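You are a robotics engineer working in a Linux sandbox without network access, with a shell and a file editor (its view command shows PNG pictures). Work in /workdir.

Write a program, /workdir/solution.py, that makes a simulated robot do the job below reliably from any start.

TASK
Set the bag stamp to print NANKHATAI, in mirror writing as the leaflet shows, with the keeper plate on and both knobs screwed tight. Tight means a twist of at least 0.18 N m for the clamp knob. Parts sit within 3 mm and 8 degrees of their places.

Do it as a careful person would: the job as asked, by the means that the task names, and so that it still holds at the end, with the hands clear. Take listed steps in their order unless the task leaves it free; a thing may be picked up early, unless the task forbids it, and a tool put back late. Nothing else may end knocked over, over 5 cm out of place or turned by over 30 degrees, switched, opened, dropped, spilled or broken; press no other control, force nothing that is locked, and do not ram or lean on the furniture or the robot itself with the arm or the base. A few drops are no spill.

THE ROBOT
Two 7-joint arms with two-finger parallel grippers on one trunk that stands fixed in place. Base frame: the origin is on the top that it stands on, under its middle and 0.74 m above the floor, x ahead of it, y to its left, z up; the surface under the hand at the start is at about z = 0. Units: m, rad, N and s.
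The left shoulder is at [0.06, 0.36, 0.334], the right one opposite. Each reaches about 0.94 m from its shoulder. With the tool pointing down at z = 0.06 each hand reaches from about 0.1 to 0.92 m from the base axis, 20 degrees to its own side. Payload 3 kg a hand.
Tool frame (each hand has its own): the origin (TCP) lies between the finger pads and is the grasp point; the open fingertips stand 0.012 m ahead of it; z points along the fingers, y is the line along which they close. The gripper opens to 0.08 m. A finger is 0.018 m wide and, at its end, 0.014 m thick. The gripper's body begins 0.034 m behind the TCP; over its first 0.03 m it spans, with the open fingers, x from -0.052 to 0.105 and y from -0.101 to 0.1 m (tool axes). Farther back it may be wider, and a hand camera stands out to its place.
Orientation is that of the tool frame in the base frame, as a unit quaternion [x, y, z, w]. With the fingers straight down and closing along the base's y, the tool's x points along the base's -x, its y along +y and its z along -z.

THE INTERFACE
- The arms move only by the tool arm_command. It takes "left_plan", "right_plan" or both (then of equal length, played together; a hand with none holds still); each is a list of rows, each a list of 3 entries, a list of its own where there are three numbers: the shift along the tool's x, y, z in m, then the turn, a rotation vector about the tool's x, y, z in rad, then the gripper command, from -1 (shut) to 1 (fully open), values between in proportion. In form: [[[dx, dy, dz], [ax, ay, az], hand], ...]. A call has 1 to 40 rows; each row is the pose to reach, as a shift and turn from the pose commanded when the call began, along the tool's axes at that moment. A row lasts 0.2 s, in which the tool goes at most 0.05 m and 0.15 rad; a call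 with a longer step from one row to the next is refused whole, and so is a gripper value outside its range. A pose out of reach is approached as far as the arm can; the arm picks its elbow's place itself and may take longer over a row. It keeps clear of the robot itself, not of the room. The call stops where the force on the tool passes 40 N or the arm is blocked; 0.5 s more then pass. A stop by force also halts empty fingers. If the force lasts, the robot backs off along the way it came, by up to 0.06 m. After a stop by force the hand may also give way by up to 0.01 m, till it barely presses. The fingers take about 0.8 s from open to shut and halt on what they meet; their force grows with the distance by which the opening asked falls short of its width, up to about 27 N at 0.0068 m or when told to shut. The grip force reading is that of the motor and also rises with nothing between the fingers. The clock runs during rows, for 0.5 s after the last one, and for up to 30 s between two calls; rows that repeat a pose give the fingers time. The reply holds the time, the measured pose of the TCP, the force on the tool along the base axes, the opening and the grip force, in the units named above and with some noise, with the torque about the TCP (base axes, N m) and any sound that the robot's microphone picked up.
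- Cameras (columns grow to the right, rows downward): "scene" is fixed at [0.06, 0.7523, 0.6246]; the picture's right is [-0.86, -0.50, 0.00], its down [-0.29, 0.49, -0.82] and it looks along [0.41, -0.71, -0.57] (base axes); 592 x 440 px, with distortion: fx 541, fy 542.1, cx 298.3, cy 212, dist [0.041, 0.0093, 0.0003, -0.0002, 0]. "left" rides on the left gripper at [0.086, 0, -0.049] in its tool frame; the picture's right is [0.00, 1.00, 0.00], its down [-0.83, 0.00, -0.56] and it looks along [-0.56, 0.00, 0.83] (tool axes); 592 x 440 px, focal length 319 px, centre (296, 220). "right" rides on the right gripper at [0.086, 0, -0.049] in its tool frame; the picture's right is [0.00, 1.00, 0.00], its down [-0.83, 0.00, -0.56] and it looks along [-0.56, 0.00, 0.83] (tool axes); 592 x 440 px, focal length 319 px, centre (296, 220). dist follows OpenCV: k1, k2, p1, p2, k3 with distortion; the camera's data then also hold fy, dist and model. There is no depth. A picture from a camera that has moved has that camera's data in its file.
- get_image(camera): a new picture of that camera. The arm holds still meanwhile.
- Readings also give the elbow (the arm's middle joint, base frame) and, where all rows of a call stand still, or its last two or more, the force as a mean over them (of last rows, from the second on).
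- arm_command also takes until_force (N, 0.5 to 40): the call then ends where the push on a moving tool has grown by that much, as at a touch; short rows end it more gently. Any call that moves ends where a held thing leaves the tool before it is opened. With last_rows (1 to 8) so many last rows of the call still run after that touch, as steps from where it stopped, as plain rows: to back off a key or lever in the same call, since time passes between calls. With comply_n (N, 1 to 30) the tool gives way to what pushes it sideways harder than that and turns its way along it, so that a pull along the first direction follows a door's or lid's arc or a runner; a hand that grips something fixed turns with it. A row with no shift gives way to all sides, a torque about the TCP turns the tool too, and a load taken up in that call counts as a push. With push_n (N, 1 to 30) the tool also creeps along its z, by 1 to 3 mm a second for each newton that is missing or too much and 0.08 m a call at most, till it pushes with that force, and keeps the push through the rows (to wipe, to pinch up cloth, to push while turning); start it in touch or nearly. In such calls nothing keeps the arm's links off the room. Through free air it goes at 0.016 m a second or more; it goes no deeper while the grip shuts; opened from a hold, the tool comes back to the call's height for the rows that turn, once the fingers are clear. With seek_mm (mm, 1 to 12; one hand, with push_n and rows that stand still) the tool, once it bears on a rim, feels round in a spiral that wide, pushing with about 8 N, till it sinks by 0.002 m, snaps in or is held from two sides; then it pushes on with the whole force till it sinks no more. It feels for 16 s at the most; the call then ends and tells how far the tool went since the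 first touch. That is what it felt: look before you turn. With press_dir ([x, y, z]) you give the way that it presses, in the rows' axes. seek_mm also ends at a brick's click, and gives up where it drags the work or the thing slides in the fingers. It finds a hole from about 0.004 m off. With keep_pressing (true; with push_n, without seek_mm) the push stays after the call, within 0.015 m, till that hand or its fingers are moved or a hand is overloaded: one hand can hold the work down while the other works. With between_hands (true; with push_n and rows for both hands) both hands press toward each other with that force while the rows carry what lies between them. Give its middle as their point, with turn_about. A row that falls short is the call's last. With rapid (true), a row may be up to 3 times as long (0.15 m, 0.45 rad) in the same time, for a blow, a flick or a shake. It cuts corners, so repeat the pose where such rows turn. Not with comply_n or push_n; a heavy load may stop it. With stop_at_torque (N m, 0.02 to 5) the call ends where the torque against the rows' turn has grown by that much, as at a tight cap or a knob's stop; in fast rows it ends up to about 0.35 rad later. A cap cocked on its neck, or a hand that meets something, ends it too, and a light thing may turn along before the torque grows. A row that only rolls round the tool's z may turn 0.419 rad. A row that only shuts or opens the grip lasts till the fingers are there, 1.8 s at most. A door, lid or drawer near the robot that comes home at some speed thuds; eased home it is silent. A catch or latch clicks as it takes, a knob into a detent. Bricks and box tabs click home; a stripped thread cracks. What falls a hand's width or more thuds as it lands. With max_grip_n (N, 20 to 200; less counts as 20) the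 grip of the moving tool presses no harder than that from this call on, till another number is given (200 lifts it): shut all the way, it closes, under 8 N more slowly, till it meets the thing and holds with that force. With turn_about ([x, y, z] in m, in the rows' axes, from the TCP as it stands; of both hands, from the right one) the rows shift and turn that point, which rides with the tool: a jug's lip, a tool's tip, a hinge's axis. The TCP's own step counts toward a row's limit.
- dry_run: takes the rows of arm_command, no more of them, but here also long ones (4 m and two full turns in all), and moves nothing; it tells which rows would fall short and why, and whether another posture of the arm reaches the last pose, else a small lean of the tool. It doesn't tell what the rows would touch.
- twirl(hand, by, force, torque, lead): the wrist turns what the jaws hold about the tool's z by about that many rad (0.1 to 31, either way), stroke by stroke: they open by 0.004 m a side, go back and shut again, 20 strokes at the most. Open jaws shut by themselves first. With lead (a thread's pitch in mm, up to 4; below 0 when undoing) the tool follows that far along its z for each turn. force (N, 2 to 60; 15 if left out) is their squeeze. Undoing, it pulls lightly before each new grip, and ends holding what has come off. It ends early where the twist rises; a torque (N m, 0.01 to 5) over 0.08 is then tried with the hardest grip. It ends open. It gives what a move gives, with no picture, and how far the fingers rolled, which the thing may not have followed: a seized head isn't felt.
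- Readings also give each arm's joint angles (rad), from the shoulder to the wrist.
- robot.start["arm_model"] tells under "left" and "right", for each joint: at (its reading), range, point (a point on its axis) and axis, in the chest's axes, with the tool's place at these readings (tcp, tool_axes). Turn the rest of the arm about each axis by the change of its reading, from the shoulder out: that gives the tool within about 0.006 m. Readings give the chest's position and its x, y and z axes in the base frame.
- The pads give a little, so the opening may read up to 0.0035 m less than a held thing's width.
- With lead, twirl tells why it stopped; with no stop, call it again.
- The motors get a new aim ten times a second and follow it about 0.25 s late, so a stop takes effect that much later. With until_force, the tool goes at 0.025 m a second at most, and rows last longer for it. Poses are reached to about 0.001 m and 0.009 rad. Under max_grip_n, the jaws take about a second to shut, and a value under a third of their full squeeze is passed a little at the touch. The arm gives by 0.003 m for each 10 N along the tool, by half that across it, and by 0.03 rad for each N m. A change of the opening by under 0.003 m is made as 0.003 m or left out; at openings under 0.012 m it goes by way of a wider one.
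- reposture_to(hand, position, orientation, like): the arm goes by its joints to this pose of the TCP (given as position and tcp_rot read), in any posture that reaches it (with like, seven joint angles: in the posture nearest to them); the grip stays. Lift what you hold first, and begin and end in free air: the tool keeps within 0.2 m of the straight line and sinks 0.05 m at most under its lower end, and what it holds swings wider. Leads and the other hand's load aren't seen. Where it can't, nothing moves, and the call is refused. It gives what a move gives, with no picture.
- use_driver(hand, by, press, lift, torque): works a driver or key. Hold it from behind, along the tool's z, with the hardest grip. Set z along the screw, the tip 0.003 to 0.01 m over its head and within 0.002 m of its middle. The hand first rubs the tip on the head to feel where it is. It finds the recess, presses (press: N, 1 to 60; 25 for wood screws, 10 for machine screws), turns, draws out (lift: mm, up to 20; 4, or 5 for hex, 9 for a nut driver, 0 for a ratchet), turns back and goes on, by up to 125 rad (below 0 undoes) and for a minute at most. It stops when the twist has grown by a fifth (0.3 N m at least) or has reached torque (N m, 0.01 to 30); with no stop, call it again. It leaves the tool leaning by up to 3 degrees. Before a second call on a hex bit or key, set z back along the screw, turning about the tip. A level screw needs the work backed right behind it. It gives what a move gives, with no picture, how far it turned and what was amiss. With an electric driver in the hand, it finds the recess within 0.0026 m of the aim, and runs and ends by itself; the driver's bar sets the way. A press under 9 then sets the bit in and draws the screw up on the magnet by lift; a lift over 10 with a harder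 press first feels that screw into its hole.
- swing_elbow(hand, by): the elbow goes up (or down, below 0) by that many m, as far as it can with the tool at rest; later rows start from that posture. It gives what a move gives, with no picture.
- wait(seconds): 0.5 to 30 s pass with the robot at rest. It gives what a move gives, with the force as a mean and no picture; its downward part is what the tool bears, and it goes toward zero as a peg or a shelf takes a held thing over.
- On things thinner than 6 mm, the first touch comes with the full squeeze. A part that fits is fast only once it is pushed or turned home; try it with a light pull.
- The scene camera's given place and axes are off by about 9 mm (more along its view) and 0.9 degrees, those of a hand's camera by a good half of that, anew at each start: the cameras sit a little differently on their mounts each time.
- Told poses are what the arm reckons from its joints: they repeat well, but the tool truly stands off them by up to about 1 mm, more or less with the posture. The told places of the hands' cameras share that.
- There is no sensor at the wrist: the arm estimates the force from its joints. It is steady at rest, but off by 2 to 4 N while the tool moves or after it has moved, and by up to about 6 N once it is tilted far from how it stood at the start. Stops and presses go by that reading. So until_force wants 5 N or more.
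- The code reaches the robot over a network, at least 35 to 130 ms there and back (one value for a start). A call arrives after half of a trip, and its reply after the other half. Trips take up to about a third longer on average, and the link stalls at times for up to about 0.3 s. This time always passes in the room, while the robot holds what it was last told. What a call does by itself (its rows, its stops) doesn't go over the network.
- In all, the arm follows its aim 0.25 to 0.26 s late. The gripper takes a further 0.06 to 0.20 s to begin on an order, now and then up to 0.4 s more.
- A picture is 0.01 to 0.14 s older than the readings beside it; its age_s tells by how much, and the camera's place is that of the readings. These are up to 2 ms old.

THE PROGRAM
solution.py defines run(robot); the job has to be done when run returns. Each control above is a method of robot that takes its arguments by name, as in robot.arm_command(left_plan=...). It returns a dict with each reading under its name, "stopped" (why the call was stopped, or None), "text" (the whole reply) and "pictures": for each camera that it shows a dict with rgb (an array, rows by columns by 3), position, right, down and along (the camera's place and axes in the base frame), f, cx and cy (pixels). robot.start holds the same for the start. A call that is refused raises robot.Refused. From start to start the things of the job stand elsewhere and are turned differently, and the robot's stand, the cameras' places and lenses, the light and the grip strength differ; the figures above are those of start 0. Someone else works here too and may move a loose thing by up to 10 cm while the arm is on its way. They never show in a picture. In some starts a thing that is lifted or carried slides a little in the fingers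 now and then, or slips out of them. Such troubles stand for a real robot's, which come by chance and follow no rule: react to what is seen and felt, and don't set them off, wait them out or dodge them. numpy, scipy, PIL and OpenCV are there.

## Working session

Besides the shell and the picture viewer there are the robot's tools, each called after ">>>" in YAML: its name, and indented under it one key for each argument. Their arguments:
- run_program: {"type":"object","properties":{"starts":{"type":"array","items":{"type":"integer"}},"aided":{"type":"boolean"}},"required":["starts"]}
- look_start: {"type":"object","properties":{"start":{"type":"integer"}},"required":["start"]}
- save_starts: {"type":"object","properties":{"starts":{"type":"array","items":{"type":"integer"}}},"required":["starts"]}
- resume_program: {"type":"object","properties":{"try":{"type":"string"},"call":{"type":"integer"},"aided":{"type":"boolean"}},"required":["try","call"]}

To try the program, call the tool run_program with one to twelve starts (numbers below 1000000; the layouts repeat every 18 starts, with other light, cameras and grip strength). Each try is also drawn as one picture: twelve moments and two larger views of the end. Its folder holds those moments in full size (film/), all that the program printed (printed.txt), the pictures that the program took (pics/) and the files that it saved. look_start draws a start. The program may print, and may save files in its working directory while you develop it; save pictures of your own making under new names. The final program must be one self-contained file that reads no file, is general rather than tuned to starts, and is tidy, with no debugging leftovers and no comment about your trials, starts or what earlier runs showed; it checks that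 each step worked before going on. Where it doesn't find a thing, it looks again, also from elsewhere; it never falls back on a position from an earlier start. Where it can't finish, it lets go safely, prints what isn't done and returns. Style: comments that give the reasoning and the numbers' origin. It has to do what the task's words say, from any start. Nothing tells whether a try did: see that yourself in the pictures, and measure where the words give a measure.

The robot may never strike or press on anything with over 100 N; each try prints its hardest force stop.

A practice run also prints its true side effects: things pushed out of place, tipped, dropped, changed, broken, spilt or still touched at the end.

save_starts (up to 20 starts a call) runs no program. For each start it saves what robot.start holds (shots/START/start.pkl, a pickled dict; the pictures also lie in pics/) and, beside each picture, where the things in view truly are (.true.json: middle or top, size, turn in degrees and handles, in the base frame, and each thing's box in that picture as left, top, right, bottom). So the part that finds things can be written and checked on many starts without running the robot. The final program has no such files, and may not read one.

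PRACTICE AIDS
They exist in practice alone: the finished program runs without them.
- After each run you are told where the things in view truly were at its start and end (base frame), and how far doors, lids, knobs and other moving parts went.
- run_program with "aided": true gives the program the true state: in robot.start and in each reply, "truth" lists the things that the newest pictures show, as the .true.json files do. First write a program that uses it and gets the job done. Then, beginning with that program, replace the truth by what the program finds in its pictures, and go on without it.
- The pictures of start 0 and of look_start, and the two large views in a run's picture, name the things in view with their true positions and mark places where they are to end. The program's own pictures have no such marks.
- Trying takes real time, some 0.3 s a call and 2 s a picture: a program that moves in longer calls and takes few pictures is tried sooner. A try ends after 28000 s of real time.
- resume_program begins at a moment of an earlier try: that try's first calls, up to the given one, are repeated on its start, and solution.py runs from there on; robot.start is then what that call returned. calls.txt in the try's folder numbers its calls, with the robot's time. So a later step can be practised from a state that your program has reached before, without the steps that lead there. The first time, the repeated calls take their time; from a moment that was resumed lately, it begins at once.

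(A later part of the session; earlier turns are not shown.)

```bash
cd /workdir && cat dev/p3_scene.py; cat dev/p6_debug.py; cat lg.sh
```

```text
# ----------------------------------------------------------------------------------------------
# What is known of the table
# ----------------------------------------------------------------------------------------------

# The trunk's round foot, the bracket on it and its pole; and the feet of the arms.
STAND = Boxes.mm((-55, 55, -55, 55, 0, 90), (-200, 75, -32, 32, 0, 125), (-200, 40, -30, 30, 0, 700),
                 (-60, 135, 290, 430, 0, 200), (-60, 135, -430, -290, 0, 200))
UNSEEN = Boxes.mm((120, 760, -680, 700, 0, 65), (430, 760, -450, 360, 0, 170),
                  (500, 760, -450, 360, 0, 275))            # all that may be there before looking
CLOSE = 0.28        # within this distance a letter's stroke is three pixels wide or more


@dataclass(eq=False)
class Thing:
    """A part of the stamp: its pose and the level that it touches.

    It is `sure` once its height and tilt are known, which takes views from two directions.
    """
    shape: Shape
    T: np.ndarray
    level: float = 0.0
    leans: bool = False
    sure: bool = False
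    letter: str = ""
    looks: int = 0      # close looks at it that have left doubt
    turned: float = 0   # how far a knob has been turned on its stud

    @property
    def solid(self):
        return self.shape.solid.at(self.T)

    @property
    def middle(self):
        return self.shape.middle(self.T)

    @property
    def is_block(self):
        return self.shape.cue == "cream"

    @property
    def upright(self):
        return self.T[2, 2] > np.cos(8 * DEG)

    def turn_over(self):
        """Notes that a knob lies the other way up."""
        self.T = self.shape.rest(self.T @ spin(0, np.pi), self.level)

    def __str__(self):
        name = {"cream": "block " + self.letter, "dark": "knob", "brass": "plate"}[self.shape.cue]
        return name.strip()


def pocket(k):
    """The k-th letter's place in the holder. A stamp is set from right to left."""
    return shift((len(WORD) // 2 - k) * PITCH * MM, 0, POCKET_FLOOR * MM)


def two_directions(views, point):
    """Whether two of the views see the point from close by, and 20 degrees or more apart."""
    sights = np.array([view.eye - point for view in views]).reshape(-1, 3)
    sights = (sights / norm(sights)[:, None])[norm(sights) < CLOSE]
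    return (sights @ sights.T).min(initial=1) < np.cos(20 * DEG)


def weigh(views, shape, T, known=NOTHING):
    """How far the colours bear a small shape out: in mm^2 a view, and as a share of its area."""
    patches = [Patch(view, shape.middle(T), shape.cue, 26, 2, known) for view in views]
    total, area = sum(patch.evidence(shape, T) for patch in patches)
    return float(total / 4 / len(views)), float(total / area)


class Scene:
    def __init__(self):
        self.holder = self.leaflet = self.mat = self.board = self.plate_home = None     # poses
        self.cloth = NOTHING
        self.plate = None       # while it lies about
        self.loose = []         # blocks and knobs that lie about
        self.fitted = {}        # what has been put on the holder, by place, in the holder's frame

    @property
    def blocks(self):
        return [thing for thing in self.loose if thing.is_block]

    @property
    def knobs(self):
        return [thing for thing in self.loose if not thing.is_block]

    def complete(self):
        """Whether all parts are accounted for: the word's letters, two spare ones and two knobs."""
        return len(self.loose) + sum(place.shape is not PLATE for place in self.fitted) >= len(WORD) + 4

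    def doubtful(self):
        """The things whose pose or letter wants a closer look, and hasn't had three."""
        return [thing for thing in self.loose if thing.looks < 3
                and (not thing.sure or thing.is_block and thing.upright and not thing.letter)]

    def add(self, thing):
        if thing.shape is PLATE:
            self.plate = thing
        else:
            self.loose.append(thing)

    def remove(self, thing):
        if thing is self.plate:
            self.plate = None
        else:
            self.loose.remove(thing)

    def on_holder(self, thing):
        """Whether the thing is on the holder, or so near that it would be in the fingers' way."""
        return thing.solid.gaps(HOLDER.solid.at(self.holder)).min() < 0.015

    def note_fitted(self, place):
        """Counts a part as fitted if it has been seen sitting in this place."""
        for thing, seat in itertools.product(self.loose + [self.plate], place.seats):
            if thing and thing.sure and thing.shape is place.shape and place.holds(inv(self.holder @ seat) @ thing.T):
                self.remove(thing)
                thing.T, self.fitted[place] = seat, thing
                return True
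        return False

    def stamp(self):
        """The holder's shape with the edges of the letters and the plate that are on it."""
        edges, solid = POCKETS.edges, HOLLOW
        for thing in self.fitted.values():
            edges += thing.shape.edges[thing.shape.edges.cue != ""].at(thing.T)
            solid += thing.solid
        return Shape(edges, solid)

    def walls(self):
        """The table stands in a corner. The wall ahead may be anywhere behind the leaflet's stand."""
        ahead = 650 if self.leaflet is None else self.leaflet[0, 3] / MM + 190
        return Boxes.mm((ahead, 900, -1500, 1500, 0, 1500), (-500, 900, -800, -680, 0, 1500))

    def supports(self, holder=HOLDER.solid):
        """The large things that something may lie on or lean against."""
        known = ((MAT.solid, self.mat), (BOARD.solid, self.board), (RESTS, self.plate_home), (holder, self.holder))
        return sum((solid.at(T) for solid, T in known if T is not None), NOTHING)

    def screens(self):
        """The things with red on them that are no part of the job."""
        return self.cloth + (NOTHING if self.leaflet is None else LEAFLET.solid.at(self.leaflet))

    def upright_things(self):
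        return self.screens() + self.walls() + STAND

    def parts_on(self, but=None):
        """What has been put on the holder."""
        return sum((thing.solid.at(self.holder) for thing in self.fitted.values() if thing is not but), NOTHING)

    def things(self, but=None):
        return sum((thing.solid for thing in self.loose + [self.plate] if thing not in (but, None)),
                   self.parts_on(but))

    def round_plate(self):
        """What hides the plate's edges. Letters in its window spoil those next to them as well."""
        return self.things(but=self.plate).grown(0.003)

    def fixtures(self):
        return TABLE + self.upright_things() + self.supports() + (UNSEEN if self.leaflet is None else NOTHING)

    def obstacles(self, but=None):
        return self.fixtures() + self.things(but)

    def bearers(self, holder=HOLDER.solid):
        """All that is broad enough to bear a block or a knob."""
        boxes = self.supports(holder) + self.parts_on() + (self.plate.solid if self.plate else NOTHING)
        return boxes[boxes.half[:, :2].min(1) > 0.004]

    def levels(self, point):
        """The heights of the table and of what could bear a thing within its length of the point."""
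        boxes = self.bearers(HOLLOW)
        near = norm(np.maximum(np.abs(boxes.local(point)) - boxes.half, 0)[:, :2]) < 0.025
        return sorted({0.0, *np.round(boxes.T[:, 2, 3] + boxes.half[:, 2], 3)[near].tolist()})

    def is_possible(self, shape, T, level, leans):
        """A thing can't cut into another, float beside one, or lean on nothing."""
        solid = shape.solid.at(shift(z=0.002) @ T)
        under = np.r_[shape.middle(T)[:2], level - 0.002]
        borne = level == 0 or self.bearers().distance(under) < 0.004
        propped = solid.gaps(self.supports() + self.things()).min() < 0.005
        return solid.gaps(self.bearers(HOLLOW)).min() > -0.003 and borne and (propped or not leans)

    def bear_plate(self, T):
        """A level plate's pose, set right in height by what it lies on: pictures may be 3 mm off."""
        under, solid = TABLE + self.supports() + self.things(but=self.plate), PLATE.solid.grown([-0.002, -0.002, 0])
        poses = [shift(z=dz) @ T for dz in np.linspace(-0.003, 0.003, 31)]
        lowest_free = np.argmax([solid.at(T).gaps(under).min() > 0 for T in poses])
        return poses[lowest_free] if lowest_free and T[2, 2] > np.cos(8 * DEG) else T

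    def has_room_for(self, thing, margin=0.002):
        """Whether a thing that was seen is another than the known ones."""
        return (self.things().distance(thing.middle) > margin
                and thing.solid.gaps(self.parts_on()).min() > -0.002)

    # Large things

    def map_large_things(self, views):
        """Places the boards, the plate, the leaflet and the cloth, as far as the views show them."""
        def find(shape, cue, *size):
            T = find_oblong(views, shape, cue, *size)
            return None if T is None else fit_level(views, shape, T, [8, 4, 2])[0]

        self.mat, self.board = find(MAT, "grey", 110, 110, 8), find(BOARD, "green", 140, 85, 8)
        self.leaflet = fit_level(views, LEAFLET, self.leaflet, [14, 8, 4, 2])[0]
        T = find_plate(views)
        if T is not None:
            self.plate, self.plate_home = Thing(PLATE, T), flat(*T[:2, 3], RESTS_TOP * MM, yaw_of(T))
        # The checked cloth is the patch that is not wood round the place where red is dense.
        known = (self.supports() + self.upright_things()).distance(raised(GRID.reshape(-1, 2), 0.01))
        free = known.reshape(GRID.shape[:2]) > 0.012
        dense = blur(np.float32(free & (table_map(views, "red", 0.02) > 0)), 0.02 / CELL) > 0.15
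        near = ndimage.distance_transform_edt(~dense) < 0.09 / CELL
        other = ndimage.binary_opening(table_map(views, "wood", 0.02) < 0, iterations=2)
        cloth = ndimage.binary_propagation(dense & other, mask=other & near & free)
        for row in range(0, len(cloth), 4):
            xy = GRID[row:row + 4][cloth[row:row + 4]] / MM
            if len(xy):
                self.cloth += Boxes.mm((*np.c_[xy.min(0) - 2, xy.max(0) + 2].ravel(), 0, 35))

    # Blocks and knobs

    def blobs(self, view, cue):
        """Pixels in the middle of patches of that colour that have about the size of the sought."""
        if cue == "red":
            _, _, stats, px = cv2.connectedComponentsWithStats(np.uint8(view.maps[cue] > 127))
            px, size, least, most = px[1:], np.sqrt(stats[1:, cv2.CC_STAT_AREA]), 0.0012, 0.03
        else:
            patch = np.uint8(blur(view.maps[cue], 1.5) > 127)
            patch = cv2.morphologyEx(patch, cv2.MORPH_CLOSE, np.ones((7, 7) if cue == "dark" else 1))
            radius = blur(cv2.distanceTransform(patch, cv2.DIST_L2, 5), 1)
            peaks = (radius == ndimage.maximum_filter(radius, 31)) & (radius > 4)
            px, size, least, most = np.argwhere(peaks)[:, ::-1] * 1.0, radius[peaks], 0.0055, 0.018
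        points = view.on_plane(px, 0.02)
        size, distance = size * view.depth(points) / view.f, norm(points - view.eye)
        screens = self.upright_things().grown(0.008)
        if cue == "dark" and self.mat is not None:
            screens += MAT.solid.at(shift(z=0.016) @ self.mat)
        keep = (view.shows(points, screens, margin=8) & (size > least) & (size < most)
                & (distance < 0.45) & (view.eye[2] - 0.02 > 0.5 * distance))
        return list(zip(px[keep], points[keep]))

    def explains(self, view, px):
        """Whether a known thing covers this pixel."""
        return self.things().grown(0.002).hide(view.eye, view.on_plane(px[None], 0))[0]

    def identify(self, view, px, sought, views):
        """The thing at a blob, in the pose that suits the views best; None if there is none."""
        point, shape = view.on_plane(px, 0.02), KNOB if sought is KNOB else BLANK
        others, known = self.things() + self.screens(), sum((thing.solid for thing in self.loose), NOTHING)
        near = [v for v in views if v is not view and v.shows(point[None], others, 20)[0]
                and v.steepness(point) > 0.5]
        views = [view] + sorted(near, key=lambda v: norm(v.eye - point))[:3]
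        levels = self.levels(point)
        # One view can leave a tilt ambiguous, so the guesses come from two. Colour misses the sides
        # that are in shade, so the common ways to lie get their try however they rank.
        guesses = [(view, T, leans) for rank, (T, leans) in enumerate(guess_poses(view, px, sought, levels[0], known))
                   if rank < 5 or not leans]
        point = carry(guesses[0][1], sought.mark)
        for v in views[1:2]:
            guesses += [(v, *guess) for guess in guess_poses(v, v.project(point), sought, levels[0], known)[:3]]
        found = []
        for (v, start, leans), level in itertools.product(guesses, levels):
            mark = carry(start, sought.mark)
            start = shift(*v.on_plane(v.project(mark), mark[2] + level - levels[0]) - mark) @ start
            T = fit_lying([v], shape, start, level, leans, [4, 2], others)[0]
            T, share, hits = fit_lying(views, shape, T, level, leans, [5, 3, 2, 2], others)
            colour, part = weigh(views, sought, T, known)
            # An edge point found counts as much as 8 mm^2 of colour, one missed against it; the
            # rarer and the impossible poses have to be better by a margin.
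            score = colour + 8 * hits * (2 - 1 / max(share, 0.1)) / len(views)
            score -= 60 * leans + 250 * (not self.is_possible(shape, T, level, leans))
            found.append((score, part, share, Thing(shape, T, level, leans)))
        score, part, share, thing = max(found, key=lambda entry: entry[0])
        thing.dbg = [(round(f[0]), round(f[1], 2), round(f[2], 2), round(np.arccos(f[3].T[2, 2].clip(-1, 1)) / DEG), f[3].level) for f in sorted(found, key=lambda e: -e[0])[:3]]  # DEBUG
        self.last = thing  # DEBUG
        # Pictures disagree a little, so the edges of the best pose are checked in each on its own.
        _, shares, hits = zip(*[fit_lying([v], shape, thing.T, thing.level, False, [3, 2], others)
                                for v in views])
        share = np.average(shares, weights=np.add(hits, 1))
        thing.dbg.insert(0, (round(score), round(part, 2), round(float(share), 2), max(hits)))  # DEBUG
        if part < 0.25 or share < 0.58 or max(hits) < 25:
            return None
        thing.sure = two_directions(views, thing.middle)
        self.read(thing, views)
        return thing

    def read(self, thing, views):
        """Names a standing block's letter if the views leave no doubt; tells if a knob is upside down."""
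        views = [view for view in views
                 if view.steepness(thing.middle) > 0.6 and norm(view.eye - thing.middle) < CLOSE]
        if thing.shape is KNOB and thing.upright and any(shows_collar(view, thing.middle) for view in views):
            thing.turn_over()
        if thing.is_block and thing.upright and views and not thing.letter:
            letter, T, match, lead = read_letter(views, thing.T)
            if match > 0.7 and lead > 0.07:
                thing.letter, thing.shape, thing.T = letter, BLOCKS[letter], T

    def discover(self, views):
        """Adds the blocks and knobs that the views show and that are not known yet."""
        for cue, sought in SOUGHT.items():
            blobs = [(norm(point - view.eye) / view.steepness(point) ** 2, view, px)
                     for view in views for px, point in self.blobs(view, cue)]
            for _, view, px in sorted(blobs, key=lambda blob: blob[0]):
                if not self.complete() and not self.explains(view, px):
                    thing = self.identify(view, px, sought, views)
                    if thing and self.has_room_for(thing):
                        self.loose.append(thing)
                    else: self.rejected.append((cue, view.on_plane(px, .02), self.last.dbg[0]))  # DEBUG

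    def confirm(self, thing, view):
        """Whether the view shows the thing where it is known to lie; if so it refines the pose."""
        others = self.things(thing) + self.screens()
        T, share, hits = fit_lying([view], thing.shape, thing.T, thing.level, False, [5, 3, 2], others)
        self.checks.append((str(thing), round(share, 2), hits, round(weigh([view], thing.shape, T)[1], 2), round(apart(T, thing.T)[0] / MM, 1)))  # DEBUG
        # Colour is the weaker witness: a block's top looks grey in the sun, and its sides like wood.
        if share < 0.5 or hits < 15 or share + weigh([view], thing.shape, T)[1] / 2 < 0.6:
            return False
        thing.T = T
        self.read(thing, [view])
        return True

    def still_there(self, thing, view):
        """Brings all that the view shows up to date; tells whether this thing is where it was."""
        if thing.shape is PLATE:
            T, share, hits = fit_level([view], PLATE, thing.T, [10, 6, 3, 2], self.round_plate(),
                                       (0.008, 0.008, 1e-5 if thing.upright else 0.002, 0.1))
            self.checks.append((str(thing), round(share, 2), hits, round(apart(T, thing.T)[0] / MM, 1)))  # DEBUG
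            thing.sure = share > 0.55 and hits > 40
            thing.T = T if thing.sure else thing.T
            self.update([view])
            return thing.sure
        there = self.confirm(thing, view)
        self.update([view], but=thing if there else None)
        thing.sure &= there
        return there

    def update(self, views, but=None):
        """Checks the loose things that the views show well, and looks for new ones.

        A thing that is not confirmed stays on the list, unsure, till its place is seen empty or
        something is found there afresh.
        """
        doubted = []
        for thing in self.loose:
            corners, others = carry(thing.T, thing.shape.corners), self.things(thing) + self.screens()
            clear = [view for view in views if view.shows(corners, others).mean() > 0.7
                     and view.steepness(thing.middle) > 0.4 and norm(view.eye - thing.middle) < 0.36]
            if not clear or thing is but:
                continue
            view = min(clear, key=lambda view: norm(view.eye - thing.middle))
            second_look = not thing.sure and two_directions(clear, thing.middle)
            if second_look or not self.confirm(thing, view):
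                edges = max(fit_lying([view], thing.shape, thing.T, thing.level, False, [5, 3, 2], others)[1]
                            for view in clear)
                doubted.append((thing, edges < 0.55 and weigh(clear, thing.shape, thing.T)[1] < -0.5))
        for thing, _ in doubted:
            self.loose.remove(thing)
        self.discover(views)
        for thing, gone in doubted:
            if not gone and self.has_room_for(thing, 0.008):
                thing.sure = False
                self.loose.append(thing)
Scene.rejected = []; Scene.checks = []  # DEBUG


# ---- development only ----
import resource, pickle, time, traceback, builtins
np.set_printoptions(precision=2, suppress=True, linewidth=200)
_LOG = open("log.txt", "w"); _D = dict(job=None, n=0, calls=0, t=0, truth={})
def log(*a):
    builtins.print(f"[{_D['calls']} {_D['t']:.0f}s]", *a, file=_LOG, flush=True)
def print(*a):
    log("PRINT", *a); builtins.print(*a)
def _plan(p):
    P = p.thing.T @ p.grasp
    return f"{p.arm.name} c{p.cost:.1f} w{p.width*1e3:.0f}/{p.opening*1e3:.0f} tilt {np.arcsin(P[2,0])/DEG:.0f} roll {np.arcsin(P[2,1])/DEG:.0f} at {(p.grasp[:3,3]*1e3).round(0)} low {lowest(P,HAND_OUTLINE)*1e3:.1f}"
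Plan.__repr__ = _plan
def _err(th, truth):
    tr = [t for t in truth if "tilt" in t and ("block" in t["name"]) == th.is_block and ("plate" in t["name"]) == (th.shape is PLATE)]
    if not tr: return ""
    c = carry(th.T, [0, 0, .0155 if th.is_block else .002 if th.shape is PLATE else .006]); t = min(tr, key=lambda t: norm(c - t["centre"]))
    return f"<{t['name'][6:8]} t{t['tilt']} e{((c - t['centre'])*1e3).round(1)}>"
def _thing(th, truth):
    return f"{th}@{(th.middle*1e3).round(0)} t{np.arccos(th.T[2,2].clip(-1,1))/DEG:.0f}{'L'*th.leans}{'' if th.sure else '?'} {_err(th, truth)}"
class _Robot:
    def __init__(s, r): s.r = r; s.start = r.start; s.Refused = r.Refused
    def __getattr__(s, name):
        def call(**k):
            try: o = getattr(s.r, name)(**k)
            except s.r.Refused as e: log("REFUSED", name, e); raise
            if _D["calls"] % 100 == 0: log("clock", time.strftime("%H:%M:%S"), "cpu %.0f" % time.process_time(), "rss", resource.getrusage(0).ru_maxrss // 1024)
            _D["calls"] += 1; _D["t"] = o.get("time", _D["t"])
            if name == "get_image":
                job = _D["job"]; p = dict(o["pictures"][k["camera"]]); rgb = p.pop("rgb"); cam = job.cameras[k["camera"]]
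                _D["last"] = o.get("truth", [])
                for t in _D["last"]: _D["truth"][t["name"], tuple(t["centre"])] = t
                p.update(label=traceback.extract_stack()[-3].name, arm=k["camera"], width=job.arm.width, truth=o.get("truth"), png=cv2.imencode(".png", rgb)[1], mount=cam.mount, wood=cam.wood, state=_state(job))
                with open("pics.pkl", "ab") as f: pickle.dump(p, f)
                log("pic", _D["n"], p["label"], k["camera"]); _D["n"] += 1
            elif name == "dry_run":
                if "fall short" in o["text"]: log("DRY", o["text"])
            else:
                if o.get("stopped") and "until_force" not in k: log("STOPPED", name, o["stopped"])
                for line in o["text"].split("\n"):
                    if "sound" in line or "heard" in line or "thud" in line: log("SOUND", line)
            return o
        return call
def _pack(th):
    return th and (next(k for k, s in {**BLOCKS, "blank": BLANK, "knob": KNOB, "plate": PLATE}.items() if s is th.shape), th.T, th.level, th.leans, th.sure, th.letter, th.looks)
def _state(job):
    sc = job.scene
    return dict(large={k: getattr(sc, k) for k in ("holder", "leaflet", "mat", "board", "plate_home")}, boxes={k: (getattr(sc, k).T, getattr(sc, k).half) for k in ("cloth",)},
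                plate=_pack(sc.plate), loose=[_pack(t) for t in sc.loose], fitted={p.name: _pack(t) for p, t in sc.fitted.items()}, carried=_pack(job.carried), held=job.held,
                cams={k: (c.mount, c.wood) for k, c in job.cameras.items()}, q=(job.left.q, job.right.q), call=_D["calls"], arm=job.arm.name, tight=[p.name for p in job.tight], width=getattr(job, "width", 0), openings=(job.left.opening, job.right.opening))
_init = Job.__init__
def _job(self, robot): _init(self, _Robot(robot)); _D["job"] = self
Job.__init__ = _job
def _wrap(name):
    f = getattr(Scene, name)
    def g(self, *a, **k):
        before = {id(t): t.sure for t in self.loose}; old = list(self.loose); t0 = time.process_time(); r = f(self, *a, **k)
        if name == "update" or not _D.get("seen"):
            _D["seen"] = 1; truth = _D["last"] if name == "update" and len(a[0]) == 1 else list(_D["truth"].values())
            if Scene.checks: log("  checks", str(Scene.checks).replace("np.float64", "")); Scene.checks.clear()
            for t in self.loose:
                if before.get(id(t)) is None or before[id(t)] and not t.sure: log("  new " if id(t) not in before else "  doubt", _thing(t, truth), str(getattr(t, "dbg", "")[:3]).replace("np.float64", ""))
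            gone = [t for t in old if t not in self.loose and self.things().distance(t.middle) > 0.004]
            if gone: log("  gone", [_thing(t, []) for t in gone])
            log("  count", len(self.blocks), len(self.knobs), len(self.fitted), "cpu %.1f" % (time.process_time() - t0))
        return r
    setattr(Scene, name, g)
_wrap("update"); _wrap("discover")
#!/bin/sh
# lg.sh rundir [pattern to drop]
grep -v "^\[[0-9]* [0-9]*s\] \(pic\|  checks\|  count\)" /workdir/runs/$1/log.txt | sed 's/stopped in row [0-9]* ([a-z]* hand): the force on the tool changed by as much as was asked; the commanded pose now lies on the row.s line, as far along as the tool got/TOUCH/; s/\[([0-9-]*, [0-9.-]*, [0-9.]*, [0-9]*), (.*$//' | uniq | cut -c1-200
```

```bash
cd /workdir && cat dev/p1_motion.py
```

```text
import itertools
from collections import defaultdict
from dataclasses import dataclass, field, replace

import cv2
import numpy as np
from scipy import ndimage
from scipy.spatial.transform import Rotation

MM = 1e-3
DEG = np.pi / 180
FELL_SHORT = "it fell short"


class Trouble(Exception):
    """A step did not work out; the caller looks again and retries, or gives up."""


# ----------------------------------------------------------------------------------------------
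# Poses and boxes
# ----------------------------------------------------------------------------------------------

def rot(axis, angle):
    """Rotation matrices about the x (0), y (1) or z (2) axis, for one angle or an array."""
    angle = np.asarray(angle, float)
    i, j = (axis + 1) % 3, (axis + 2) % 3
    R = np.zeros(angle.shape + (3, 3))
    R[..., axis, axis] = 1
    R[..., i, i] = R[..., j, j] = np.cos(angle)
    R[..., j, i] = np.sin(angle)
    R[..., i, j] = -R[..., j, i]
    return R


def pose(p=(0, 0, 0), R=np.eye(3)):
    """4 x 4 poses from positions and rotation matrices."""
    p, R = np.asarray(p, float), np.asarray(R, float)
    T = np.zeros(np.broadcast_shapes(p.shape[:-1], R.shape[:-2]) + (4, 4))
    T[..., :3, :3], T[..., :3, 3], T[..., 3, 3] = R, p, 1
    return T


def shift(x=0.0, y=0.0, z=0.0):
    return pose((x, y, z))


def spin(axis, angle):
    return pose(R=rot(axis, angle))


def flat(x, y, z, yaw):
    return pose((x, y, z), rot(2, yaw))


def twist(v):
    """The pose for six numbers: a shift and a rotation vector."""
    return pose(v[:3], cv2.Rodrigues(np.asarray(v[3:6], float))[0])


def rotvec(R):
    return Rotation.from_matrix(R[..., :3, :3]).as_rotvec()


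def inv(T):
    return np.linalg.inv(T)


def carry(T, points):
    """Points given in the frame T, in the frame that T is given in."""
    return np.asarray(points, float) @ T[:3, :3].T + T[:3, 3]


def norm(v):
    return np.linalg.norm(v, axis=-1)


def apart(A, B):
    """Distance and angle between two poses."""
    return norm(A[:3, 3] - B[:3, 3]), norm(rotvec(inv(A) @ B))


def between(A, B, part):
    """The pose that part of the way from A to B."""
    return shift(*(B - A)[:3, 3] * part) @ A @ twist(np.r_[0, 0, 0, rotvec(inv(A) @ B) * part])


def yaw_of(T):
    return np.arctan2(T[1, 0], T[0, 0])


def wrap(angle):
    return (angle + np.pi) % (2 * np.pi) - np.pi


DOWN = spin(1, np.pi)  # the tool with its fingers straight down, its camera nearest the robot


@dataclass
class Boxes:
    """A set of oriented boxes: the poses of their middles and their half sizes."""
    T: np.ndarray
    half: np.ndarray

    @staticmethod
    def mm(*spans):
        """Boxes from (x0, x1, y0, y1, z0, z1) in millimetres."""
        s = np.array(spans, float).reshape(-1, 3, 2) * MM
        return Boxes(pose(s.mean(2)), np.abs(s[..., 1] - s[..., 0]) / 2)

    def at(self, T):
        """The boxes carried to one pose, or copies of them at each of several."""
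        moved = np.reshape(T, (-1, 1, 4, 4)) @ self.T
        return Boxes(moved.reshape(-1, 4, 4), np.tile(self.half, (len(moved), 1)))

    def __add__(self, other):
        return Boxes(np.concatenate([self.T, other.T]), np.concatenate([self.half, other.half]))

    def __getitem__(self, which):
        return Boxes(self.T[which], self.half[which])

    def grown(self, by):
        return Boxes(self.T, self.half + by)

    def near(self, point, within):
        return self[norm(np.maximum(np.abs(self.local(point)) - self.half, 0)) < within]

    @property
    def corners(self):
        """The eight corners of each box: (boxes, 8, 3)."""
        own = self.half[:, None] * np.array(list(itertools.product((-1, 1), repeat=3)))
        return own @ self.T[:, :3, :3].swapaxes(1, 2) + self.T[:, None, :3, 3]

    def local(self, points):
        """Points in the axes of every box: (points, boxes, 3)."""
        R, c = self.T[:, :3, :3], self.T[:, :3, 3]
        return np.tensordot(points, R, ([-1], [1])) - np.einsum("bi,bij->bj", c, R)

    def distance(self, points):
        """From each point to the nearest box; below zero inside one."""
        d = np.abs(self.local(points)) - self.half
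        return (norm(np.maximum(d, 0)) + np.minimum(d.max(-1), 0)).min(-1, initial=1.0)

    def gaps(self, other, enough=0.03):
        """From each box to the nearest of the others, by separating axes, up to `enough`."""
        out = np.full(len(self.T), enough)
        beyond = np.maximum(np.abs(other.local(self.T[:, :3, 3])) - other.half, 0)
        i, j = np.nonzero(norm(beyond) < norm(self.half)[:, None] + enough)
        A, B = self.T[i, :3, :3].swapaxes(1, 2), other.T[j, :3, :3].swapaxes(1, 2)
        crossed = np.cross(A[:, :, None], B[:, None]).reshape(-1, 9, 3)
        axes = np.concatenate([A, B, crossed / np.maximum(norm(crossed), 1e-6)[..., None]], 1)
        reach = (np.abs(axes @ A.swapaxes(1, 2)) @ self.half[i, :, None]
                 + np.abs(axes @ B.swapaxes(1, 2)) @ other.half[j, :, None])
        gap = (np.abs(axes @ (self.T[i, :3, 3:] - other.T[j, :3, 3:])) - reach)[..., 0]
        np.minimum.at(out, i, np.where(norm(axes) > 0.5, gap, -1).max(1, initial=-1))
        return out

    def hide(self, eye, points):
        """Which points have a box between them and the eye."""
        a, b = self.local(eye[None]), self.local(points)
        d = np.where(np.abs(b - a) < 1e-9, 1e-9, b - a)
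        t0, t1 = (-self.half - a) / d, (self.half - a) / d
        enter, leave = np.minimum(t0, t1).max(-1), np.maximum(t0, t1).min(-1)
        return ((enter < leave) & (leave > 0) & (enter < 1)).any(1)


NOTHING = Boxes(np.zeros((0, 4, 4)), np.zeros((0, 3)))
TABLE = Boxes.mm((-500, 1500, -1500, 1500, -200, 0))
CLUTTER = Boxes.mm((100, 1500, -1500, 1500, 0, 35))     # where a block may have been put unseen


# ----------------------------------------------------------------------------------------------
# The arms
# ----------------------------------------------------------------------------------------------

# The hand in tool axes: the spans that the robot's description gives, split into palm, rear box,
# camera stalk and camera as one hand's camera shows the other hand.
PALM = (Boxes.mm((-22, 22, -102, 102, -64, -34), (-32, 32, -104, 104, -150, -64),
                 (-52, -20, -19, 19, -85, -46), (30, 95, -7, 7, -100, -66))
        + Boxes.mm((-15, 15, -15, 15, -15, 15)).at(shift(0.1, 0, -0.067) @ spin(1, -34 * DEG)))

# Links, from arm_model: shoulder to elbow, elbow to wrist and wrist to TCP, each in its own axes.
UPPER_ARM, FOREARM, WRIST = np.array([[0.0825, 0, 0.316], [-0.0825, 0, 0.384], [-0.088, 0, 0.207]])

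# Balls that cover the right arm's links: the joint whose frame carries each, its middle and its
# radius in mm. The left arm is the mirror image.
BALLS = np.array([
    (0, -10, 0, -290, 85), (0, 0, 0, -200, 65), (0, 0, 0, -120, 68), (1, 0, -65, 0, 68),
    (1, 0, 65, 0, 68), (2, 0, 0, 100, 72), (2, 0, 0, 190, 66), (3, 45, 30, 270, 66),
    (4, 0, 52, 0, 62), (4, 0, -52, 0, 62), (4, -82, 0, 90, 66), (4, -82, 0, 170, 62),
    (5, 0, 60, -150, 48), (5, 0, 85, -80, 42), (5, 0, 75, 0, 58), (5, 0, 0, 0, 58),
    (7, 0, 0, -225, 58), (7, 0, 0, -175, 52), (7, 0, 0, -130, 50)], float)
FIRST_FREE_BALL = 6   # the ones before it belong to the column, which stands on the table
HAND_BALLS = np.array([(0, y, z, 31) for y in (-75, -25, 25, 75) for z in (-60, -110)]
                      + [(100, 0, -67, 17), (-32, 0, -65, 22), (0, 0, 0, 15)], float) * MM


def fingers(opening):
    """The two fingers: a tip 18 mm wide and 15 mm thick, and a stem that bends outward."""
    h = opening / 2 / MM
    return Boxes.mm(*[(-x, x, s * (h + y0), s * (h + y1), z0, z1) for s in (-1, 1)
                      for x, y0, y1, z0, z1 in ((9, 0, 15, -10, 12), (10, 5, 21, -17, -10),
                                                (11, 10, 27, -34, -17))])


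def hand_gap(poses, opening, obstacles, enough=0.03):
    """The least room round the hand at each pose."""
    hand = PALM + fingers(opening)
    return hand.at(np.array(poses)).gaps(obstacles, enough).reshape(-1, len(hand.T)).min(1)


class Chain:
    """One arm's kinematics. Its joints turn about z, y, z, y, z, y, z; the left one's z are reversed."""

    def __init__(self, model, chest):
        self.shoulder = np.add(chest, model["point"][0])
        side = np.sign(model["axis"][0][2])
        self.sign = np.array([side, 1, side, 1, side, 1, side])
        self.low, self.high = np.array(model["range"]).T

    def frames(self, q):
        """The frames of the column and of the seven links, the last at the TCP: (8, ..., 4, 4)."""
        u = np.asarray(q) * self.sign
        out = [pose(self.shoulder, rot(2, np.zeros(u.shape[:-1])))]
        for k in range(7):
            link = {3: UPPER_ARM, 4: FOREARM, 6: WRIST}.get(k, (0, 0, 0))
            out.append(out[-1] @ pose(link, rot(2 - k % 2, u[..., k])))
        return np.array(out)

    def tool(self, q):
        return self.frames(q)[7]

    def balls(self, q):
        """Middles and radii of the balls round the links, then of those round the hand."""
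        F = self.frames(np.reshape(q, (-1, 7)))
        joint = np.r_[BALLS[:, 0].astype(int), [7] * len(HAND_BALLS)]
        ball = np.vstack([BALLS[:, 1:] * MM, HAND_BALLS]) * [1, self.sign[0], 1, 1]
        middles = np.einsum("bnij,bj->nbi", F[joint, :, :3, :3], ball[:, :3])
        return middles + F[joint, :, :3, 3].swapaxes(0, 1), ball[:, 3]

    def solve(self, T, count=150):
        """All postures that reach T: the last joint is stepped through, the rest follow from it."""
        u7 = np.linspace(self.low[6], self.high[6], count) * self.sign[6]
        R6 = T[:3, :3] @ rot(2, -u7)
        wrist = T[:3, 3] - R6 @ WRIST - self.shoulder
        bend = np.arctan2(UPPER_ARM[0], UPPER_ARM[2]) - np.arctan2(FOREARM[0], FOREARM[2])
        a, b = norm(UPPER_ARM), norm(FOREARM)
        out = []
        with np.errstate(invalid="ignore", divide="ignore"):
            u4 = bend + np.arccos((norm(wrist) ** 2 - a * a - b * b) / (2 * a * b))
            seen4 = rot(1, -u4) @ UPPER_ARM + FOREARM       # the wrist in the forearm's axes
            seen6 = np.einsum("nji,nj->ni", R6, wrist)      # and in those of the sixth link
            first = np.arcsin(-seen6[:, 1] / seen4[:, 0])
            for u5 in (first, wrap(np.pi - first)):
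                u6 = (np.arctan2(seen4[:, 0] * np.cos(u5), seen4[:, 2])
                      - np.arctan2(seen6[:, 0], seen6[:, 2]))
                R3 = R6 @ rot(1, -u6) @ rot(2, -u5) @ rot(1, -u4)
                for s in (1, -1):
                    out.append(np.stack([np.arctan2(s * R3[:, 1, 2], s * R3[:, 0, 2]),
                                         s * np.arccos(R3[:, 2, 2]),
                                         np.arctan2(s * R3[:, 2, 1], -s * R3[:, 2, 0]),
                                         u4, u5, wrap(u6), u7], 1))
            q = np.vstack(out) * self.sign
            return q[self.slack(q) > 0.04]

    def follow(self, q, A, B):
        """Takes postures from pose A to B by the least joint motion; tells which ones get there."""
        distance, angle = apart(A, B)
        count = int(max(distance / 0.04, angle / 0.3)) + 1
        for k in np.r_[np.arange(1, count + 1) / count, 1, 1]:
            F, T = self.frames(q), between(A, B, k)
            axes = np.stack([F[j + 1, :, :3, 2 - j % 2] * self.sign[j] for j in range(7)], 2)
            arms = (F[7, :, :3, 3] - F[1:, :, :3, 3]).transpose(1, 2, 0)
            J = np.concatenate([np.cross(axes, arms, axis=1), axes], 1)
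            error = np.c_[T[:3, 3] - F[7, :, :3, 3], rotvec(T @ inv(F[7]))]
            Jt = J.swapaxes(1, 2)
            q = q + (Jt @ np.linalg.solve(J @ Jt + 1e-4 * np.eye(6), error[..., None]))[..., 0]
        return q, (norm(error) < 0.003) & (self.slack(q) > 0.02)

    def slack(self, q):
        """How far the tightest joint is from its end, in rad."""
        return np.minimum(q - self.low, self.high - q).min(-1)


class Arm:
    """Plans and makes one arm's moves. `scene` gives what stands in the way."""

    def __init__(self, robot, name, scene):
        self.robot, self.name, self.scene = robot, name, scene
        self.chain = Chain(robot.start["arm_model"][name], robot.start["chest position"])
        self.other = None
        self.opening = 0.08     # as commanded
        self.load = NOTHING     # what the hand holds, in tool axes
        self.read(robot.start)
        self.aim = self.T       # as commanded: rows count from here

    def read(self, reply):
        get = lambda key: np.array(reply[f"{self.name}_{key}"], float)
        self.T = pose(get("position"), Rotation.from_quat(get("tcp_rot")).as_matrix())
        self.q, self.force = get("joint angles"), get("wrist_force")
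        self.width, self.time = float(get("grip_width")), reply["time"]
        return reply

    @property
    def downward(self):
        """Straight down, in the axes that rows are given in."""
        return (-self.aim[2, :3]).tolist()

    # Planning

    def link_gap(self, q, obstacles):
        """The least room between the links and the obstacles, the other arm and the own column.

        The robot keeps a margin to itself and refuses postures within it: some 10 mm between these
        balls of the two arms, 18 mm between wrist and column and 30 mm between hand and column.
        """
        middles, radii = self.chain.balls(q)
        free = slice(FIRST_FREE_BALL, len(BALLS))
        room = (obstacles.distance(middles[:, free]) - radii[free]).min(1)
        theirs, _ = self.other.chain.balls(self.other.q)
        across = (norm(middles[:, FIRST_FREE_BALL:, None] - theirs[0]) - radii
                  - np.where(np.arange(len(radii)) < 3, 0.03, 0.01))
        room = np.minimum(room, (across - radii[FIRST_FREE_BALL:, None]).min((1, 2)))
        wrist, column = slice(12, None), slice(0, FIRST_FREE_BALL + 1)
        own = norm(middles[:, wrist, None] - middles[:, None, column]) - radii[column]
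        margins = np.where(np.arange(len(radii)) < len(BALLS), 0.018, 0.03)
        return np.minimum(room, (own - (radii + margins)[wrist, None]).min((1, 2)))

    def postures(self, poses, obstacles):
        """Postures for the first pose from which the others follow without a jump, with costs.

        The cost grows near a joint's end, near the stretched arm, near things and with the elbow
        low; the sum is taken at the worst of the poses.
        """
        start = q = self.chain.solve(poses[0])
        cost = np.zeros(len(q))
        for k, T in enumerate(poses):
            if k and len(q):
                q, followed = self.chain.follow(q, poses[k - 1], T)
                start, q, cost = start[followed], q[followed], cost[followed]
            if not len(q):
                break
            room = self.link_gap(q, obstacles)
            here = (8 * np.maximum(0.35 - self.chain.slack(q), 0) + 3 * np.maximum(1.0 - q[:, 3], 0)
                    + 60 * np.maximum(0.035 - room, 0) + np.abs(q[:, [2, 4]]) @ [0.25, 0.5]
                    + 4 * np.maximum(0.5 - self.chain.frames(q)[4, :, 2, 3], 0))
            keep = room > 0.003
            start, q, cost = start[keep], q[keep], np.maximum(cost, here)[keep]
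        return start, cost

    def effort(self, poses, obstacles):
        """The cost of the best posture for these poses; infinite if there is none."""
        return self.ranked(poses, obstacles)[1].min(initial=np.inf)

    def ranked(self, poses, obstacles):
        """The same postures, best first, counting also the way to them."""
        q, cost = self.postures(poses, obstacles)
        way = np.abs(q - self.q)
        cost = cost + (0.5 if len(self.load.T) else 0.25) * way[:, :6].sum(1) + 0.1 * way[:, 6]
        order = np.argsort(cost)
        return q[order], cost[order]

    def path_room(self, q, obstacles):
        """Room at each posture of a path, for links, hand and load."""
        poses = self.chain.tool(q)
        room = np.minimum(self.link_gap(q, obstacles) + 0.01,
                          hand_gap(poses, max(self.opening, self.width), obstacles))
        if len(self.load.T):
            gaps = self.load.at(poses).gaps(obstacles)
            room = np.minimum(room, gaps.reshape(len(q), -1).min(1))
        return room

    def route(self, goal, obstacles, wander):
        """Postures to pass on the way to the goal, joined by straight moves of the joints; or None."""
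        ends = np.array([self.q, goal])
        end_room, end_points = self.path_room(ends, obstacles), self.chain.tool(ends)[:, :3, 3]

        def free(a, b):
            # 20 mm of room are asked on the way, less only where an end itself has less.
            q = np.linspace(a, b, int(np.abs(b - a).max() / 0.03) + 2)
            away = norm(self.chain.tool(q)[:, None, :3, 3] - end_points)
            asked = np.minimum((end_room - 0.002 + 0.15 * away).min(1), 0.02)
            return (self.path_room(q, obstacles) >= asked).all()

        def moved(q, point):
            T = self.chain.tool(q)
            (there,), (followed,) = self.chain.follow(q[None], T, pose(point, T[:3, :3]))
            return there if followed else q

        def shortened(path):
            k = next((k for k in range(len(path) - 1, 1, -1) if free(path[0], path[k])), 1)
            return path[k:k + 1] + (shortened(path[k:]) if k < len(path) - 1 else [])

        if free(self.q, goal):
            return [goal]
        # A straight move of the joints makes the tool sag, so the way is drawn up to a level line.
        # The tool turns all along it, or only at the beginning, or only at the end.
        for turned, by, ahead in itertools.product((np.linspace(0, 1, 5), [0, 1, 1, 1, 1], [0, 0, 0, 0, 1]),
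                                                   (0.01, 0.05, 0.1, 0.17), (0, 0.06)):
            points = np.linspace(*end_points, 5) + np.outer([0, 0.7, 1, 0.7, 0], [ahead, 0, 0]) + [0, 0, by]
            path = [self.q, *map(moved, self.q + np.outer(turned, goal - self.q), points), goal]
            if all(map(free, path, path[1:])):
                return shortened(path)
        # Failing that, two trees of random postures grow from the ends until they meet.
        random = np.random.default_rng(0)
        trees = [[[end]] + [[end, up] for up in (moved(end, point + [0, 0, by]) for by in (0.05, 0.12))
                            if free(end, up)] for end, point in zip(ends, end_points)]
        for attempt in range(300 if wander else 0):
            mine, theirs = trees[attempt % 2], trees[1 - attempt % 2]
            part = random.uniform()
            wish = self.q + part * (goal - self.q) + random.normal(0, 0.5, 7)
            wish = moved(np.clip(wish, self.chain.low + 0.1, self.chain.high - 0.1),
                         np.array([1 - part, part]) @ end_points + random.normal([0, 0, 0.1], 0.06))
            branch = min(mine, key=lambda path: norm(path[-1] - wish))
            if free(branch[-1], wish):
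                mine.append(branch + [wish])
                meets = min(theirs, key=lambda path: norm(path[-1] - wish))
                if free(wish, meets[-1]):
                    return shortened((mine[-1] + meets[::-1])[::-1 if attempt % 2 else 1])
        return None

    def ways(self, poses, may_wander=True):
        """Routes to the first pose in up to three unlike postures, the direct ones first."""
        obstacles = self.scene.obstacles()
        found, goals = self.ranked(poses, obstacles)[0], []
        while len(found) and len(goals) < 3:
            goals.append(found[0])
            found = found[np.abs(found - found[0]).max(1) > 0.4]
        for wander, k in itertools.product((False, True)[:1 + may_wander], range(len(goals))):
            path = goals[k] is not None and self.route(goals[k], obstacles + CLUTTER, wander)
            if path:
                log("route", k, wander, len(path)) if k or wander else 0  # DEBUG
                goals[k] = None
                yield path

    # Moving

    def command(self, control, **arguments):
        try:
            return self.read(getattr(self.robot, control)(**arguments))
        except self.robot.Refused as refusal:
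            raise Trouble(f"the {self.name} arm refuses {control}: {refusal}")

    def reposture(self, q):
        """Goes straight in the joints, in legs that keep near enough to a straight move of the tool
        for reposture_to; with a load it also minds how the tool tilts."""
        poses = self.chain.tool(np.linspace(self.q, q, 13))
        direct = np.array([between(poses[0], poses[-1], part) for part in np.linspace(0, 1, 13)])
        if (norm((poses - direct)[:, :3, 3]).max() < 0.12
                and poses[:, 2, 3].min() > direct[:, 2, 3].min() - 0.03
                and (norm((poses - direct)[:, 2, :3]).max() < 10 * DEG or not len(self.load.T))):
            T = poses[-1]
            try:
                reply = self.command("reposture_to", hand=self.name, position=T[:3, 3].tolist(), like=q.tolist(),
                                     orientation=Rotation.from_matrix(T[:3, :3]).as_quat().tolist())
            except Trouble:
                if np.abs(q - self.q).max() < 0.3:
                    raise
            else:
                if self.arrive(T) and not reply["stopped"]:
                    return
                raise Trouble(f"the {self.name} arm was stopped on its way: {reply['stopped']}")
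        self.reposture((self.q + q) / 2)
        self.reposture(q)

    def arrive(self, T):
        """Notes the commanded pose: T if the tool gets there, else where the tool stands."""
        there = lambda: np.less(apart(self.T, T), (0.003, 0.03)).all()
        if not there():
            self.command("wait", seconds=1)     # it may only be late
        self.aim = T if there() else self.T
        return there()

    def go(self, poses):
        """Travels to the first pose, in a posture that also suits the others."""
        for path in self.ways(poses):
            for q in path:
                self.reposture(q)
            if len(poses) == 1 or self.reaches(poses[1:]):
                return
        raise Trouble(f"the {self.name} arm finds no way to {poses[0][:3, 3].round(3)}")

    def rows(self, poses):
        hand = float(np.clip(self.opening / 0.04 - 1, -1, 1))
        steps = inv(self.aim) @ np.array(poses)
        return [[S[:3, 3].tolist(), rotvec(S).tolist(), hand] for S in steps]

    def reaches(self, poses):
        """Whether the robot itself finds these poses in reach from where the arm stands."""
        reply = self.robot.dry_run(**{f"{self.name}_plan": self.rows(poses)})
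        return "fall short" not in reply["text"]

    def move(self, *targets, step=0.025, turn=0.12, rest=0, **options):
        """Moves the tool in straight lines. Returns why the call was stopped, or None."""
        poses = [self.aim]
        for T in targets:
            A, (distance, angle) = poses[-1], apart(poses[-1], T)
            count = max(1, int(np.ceil(max(distance / step, angle / turn))))
            poses += [between(A, T, k / count) for k in range(1, count + 1)]
        poses = poses[1:] + poses[-1:] * rest
        for first in range(0, len(poses), 40):
            part = poses[first:first + 40]
            reply = self.command("arm_command", **{f"{self.name}_plan": self.rows(part)}, **options)
            if reply["stopped"]:
                self.aim = self.T
                return reply["stopped"]
            if not self.arrive(part[-1]):
                log("SHORT", apart(self.T, part[-1]), self.q, [l for l in reply["text"].split("\n") if ": [" not in l])  # DEBUG
                return FELL_SHORT
        return None

    def glide(self, *targets, **options):
        """A move through free air, which nothing should stop."""
        stopped = self.move(*targets, **options)
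        if stopped:
            raise Trouble(f"the {self.name} arm stopped: {stopped}")

    def grip(self, opening, **options):
        """Sets the fingers and returns the width they come to."""
        self.opening = opening
        self.move(self.aim, **options)
        return self.width
```

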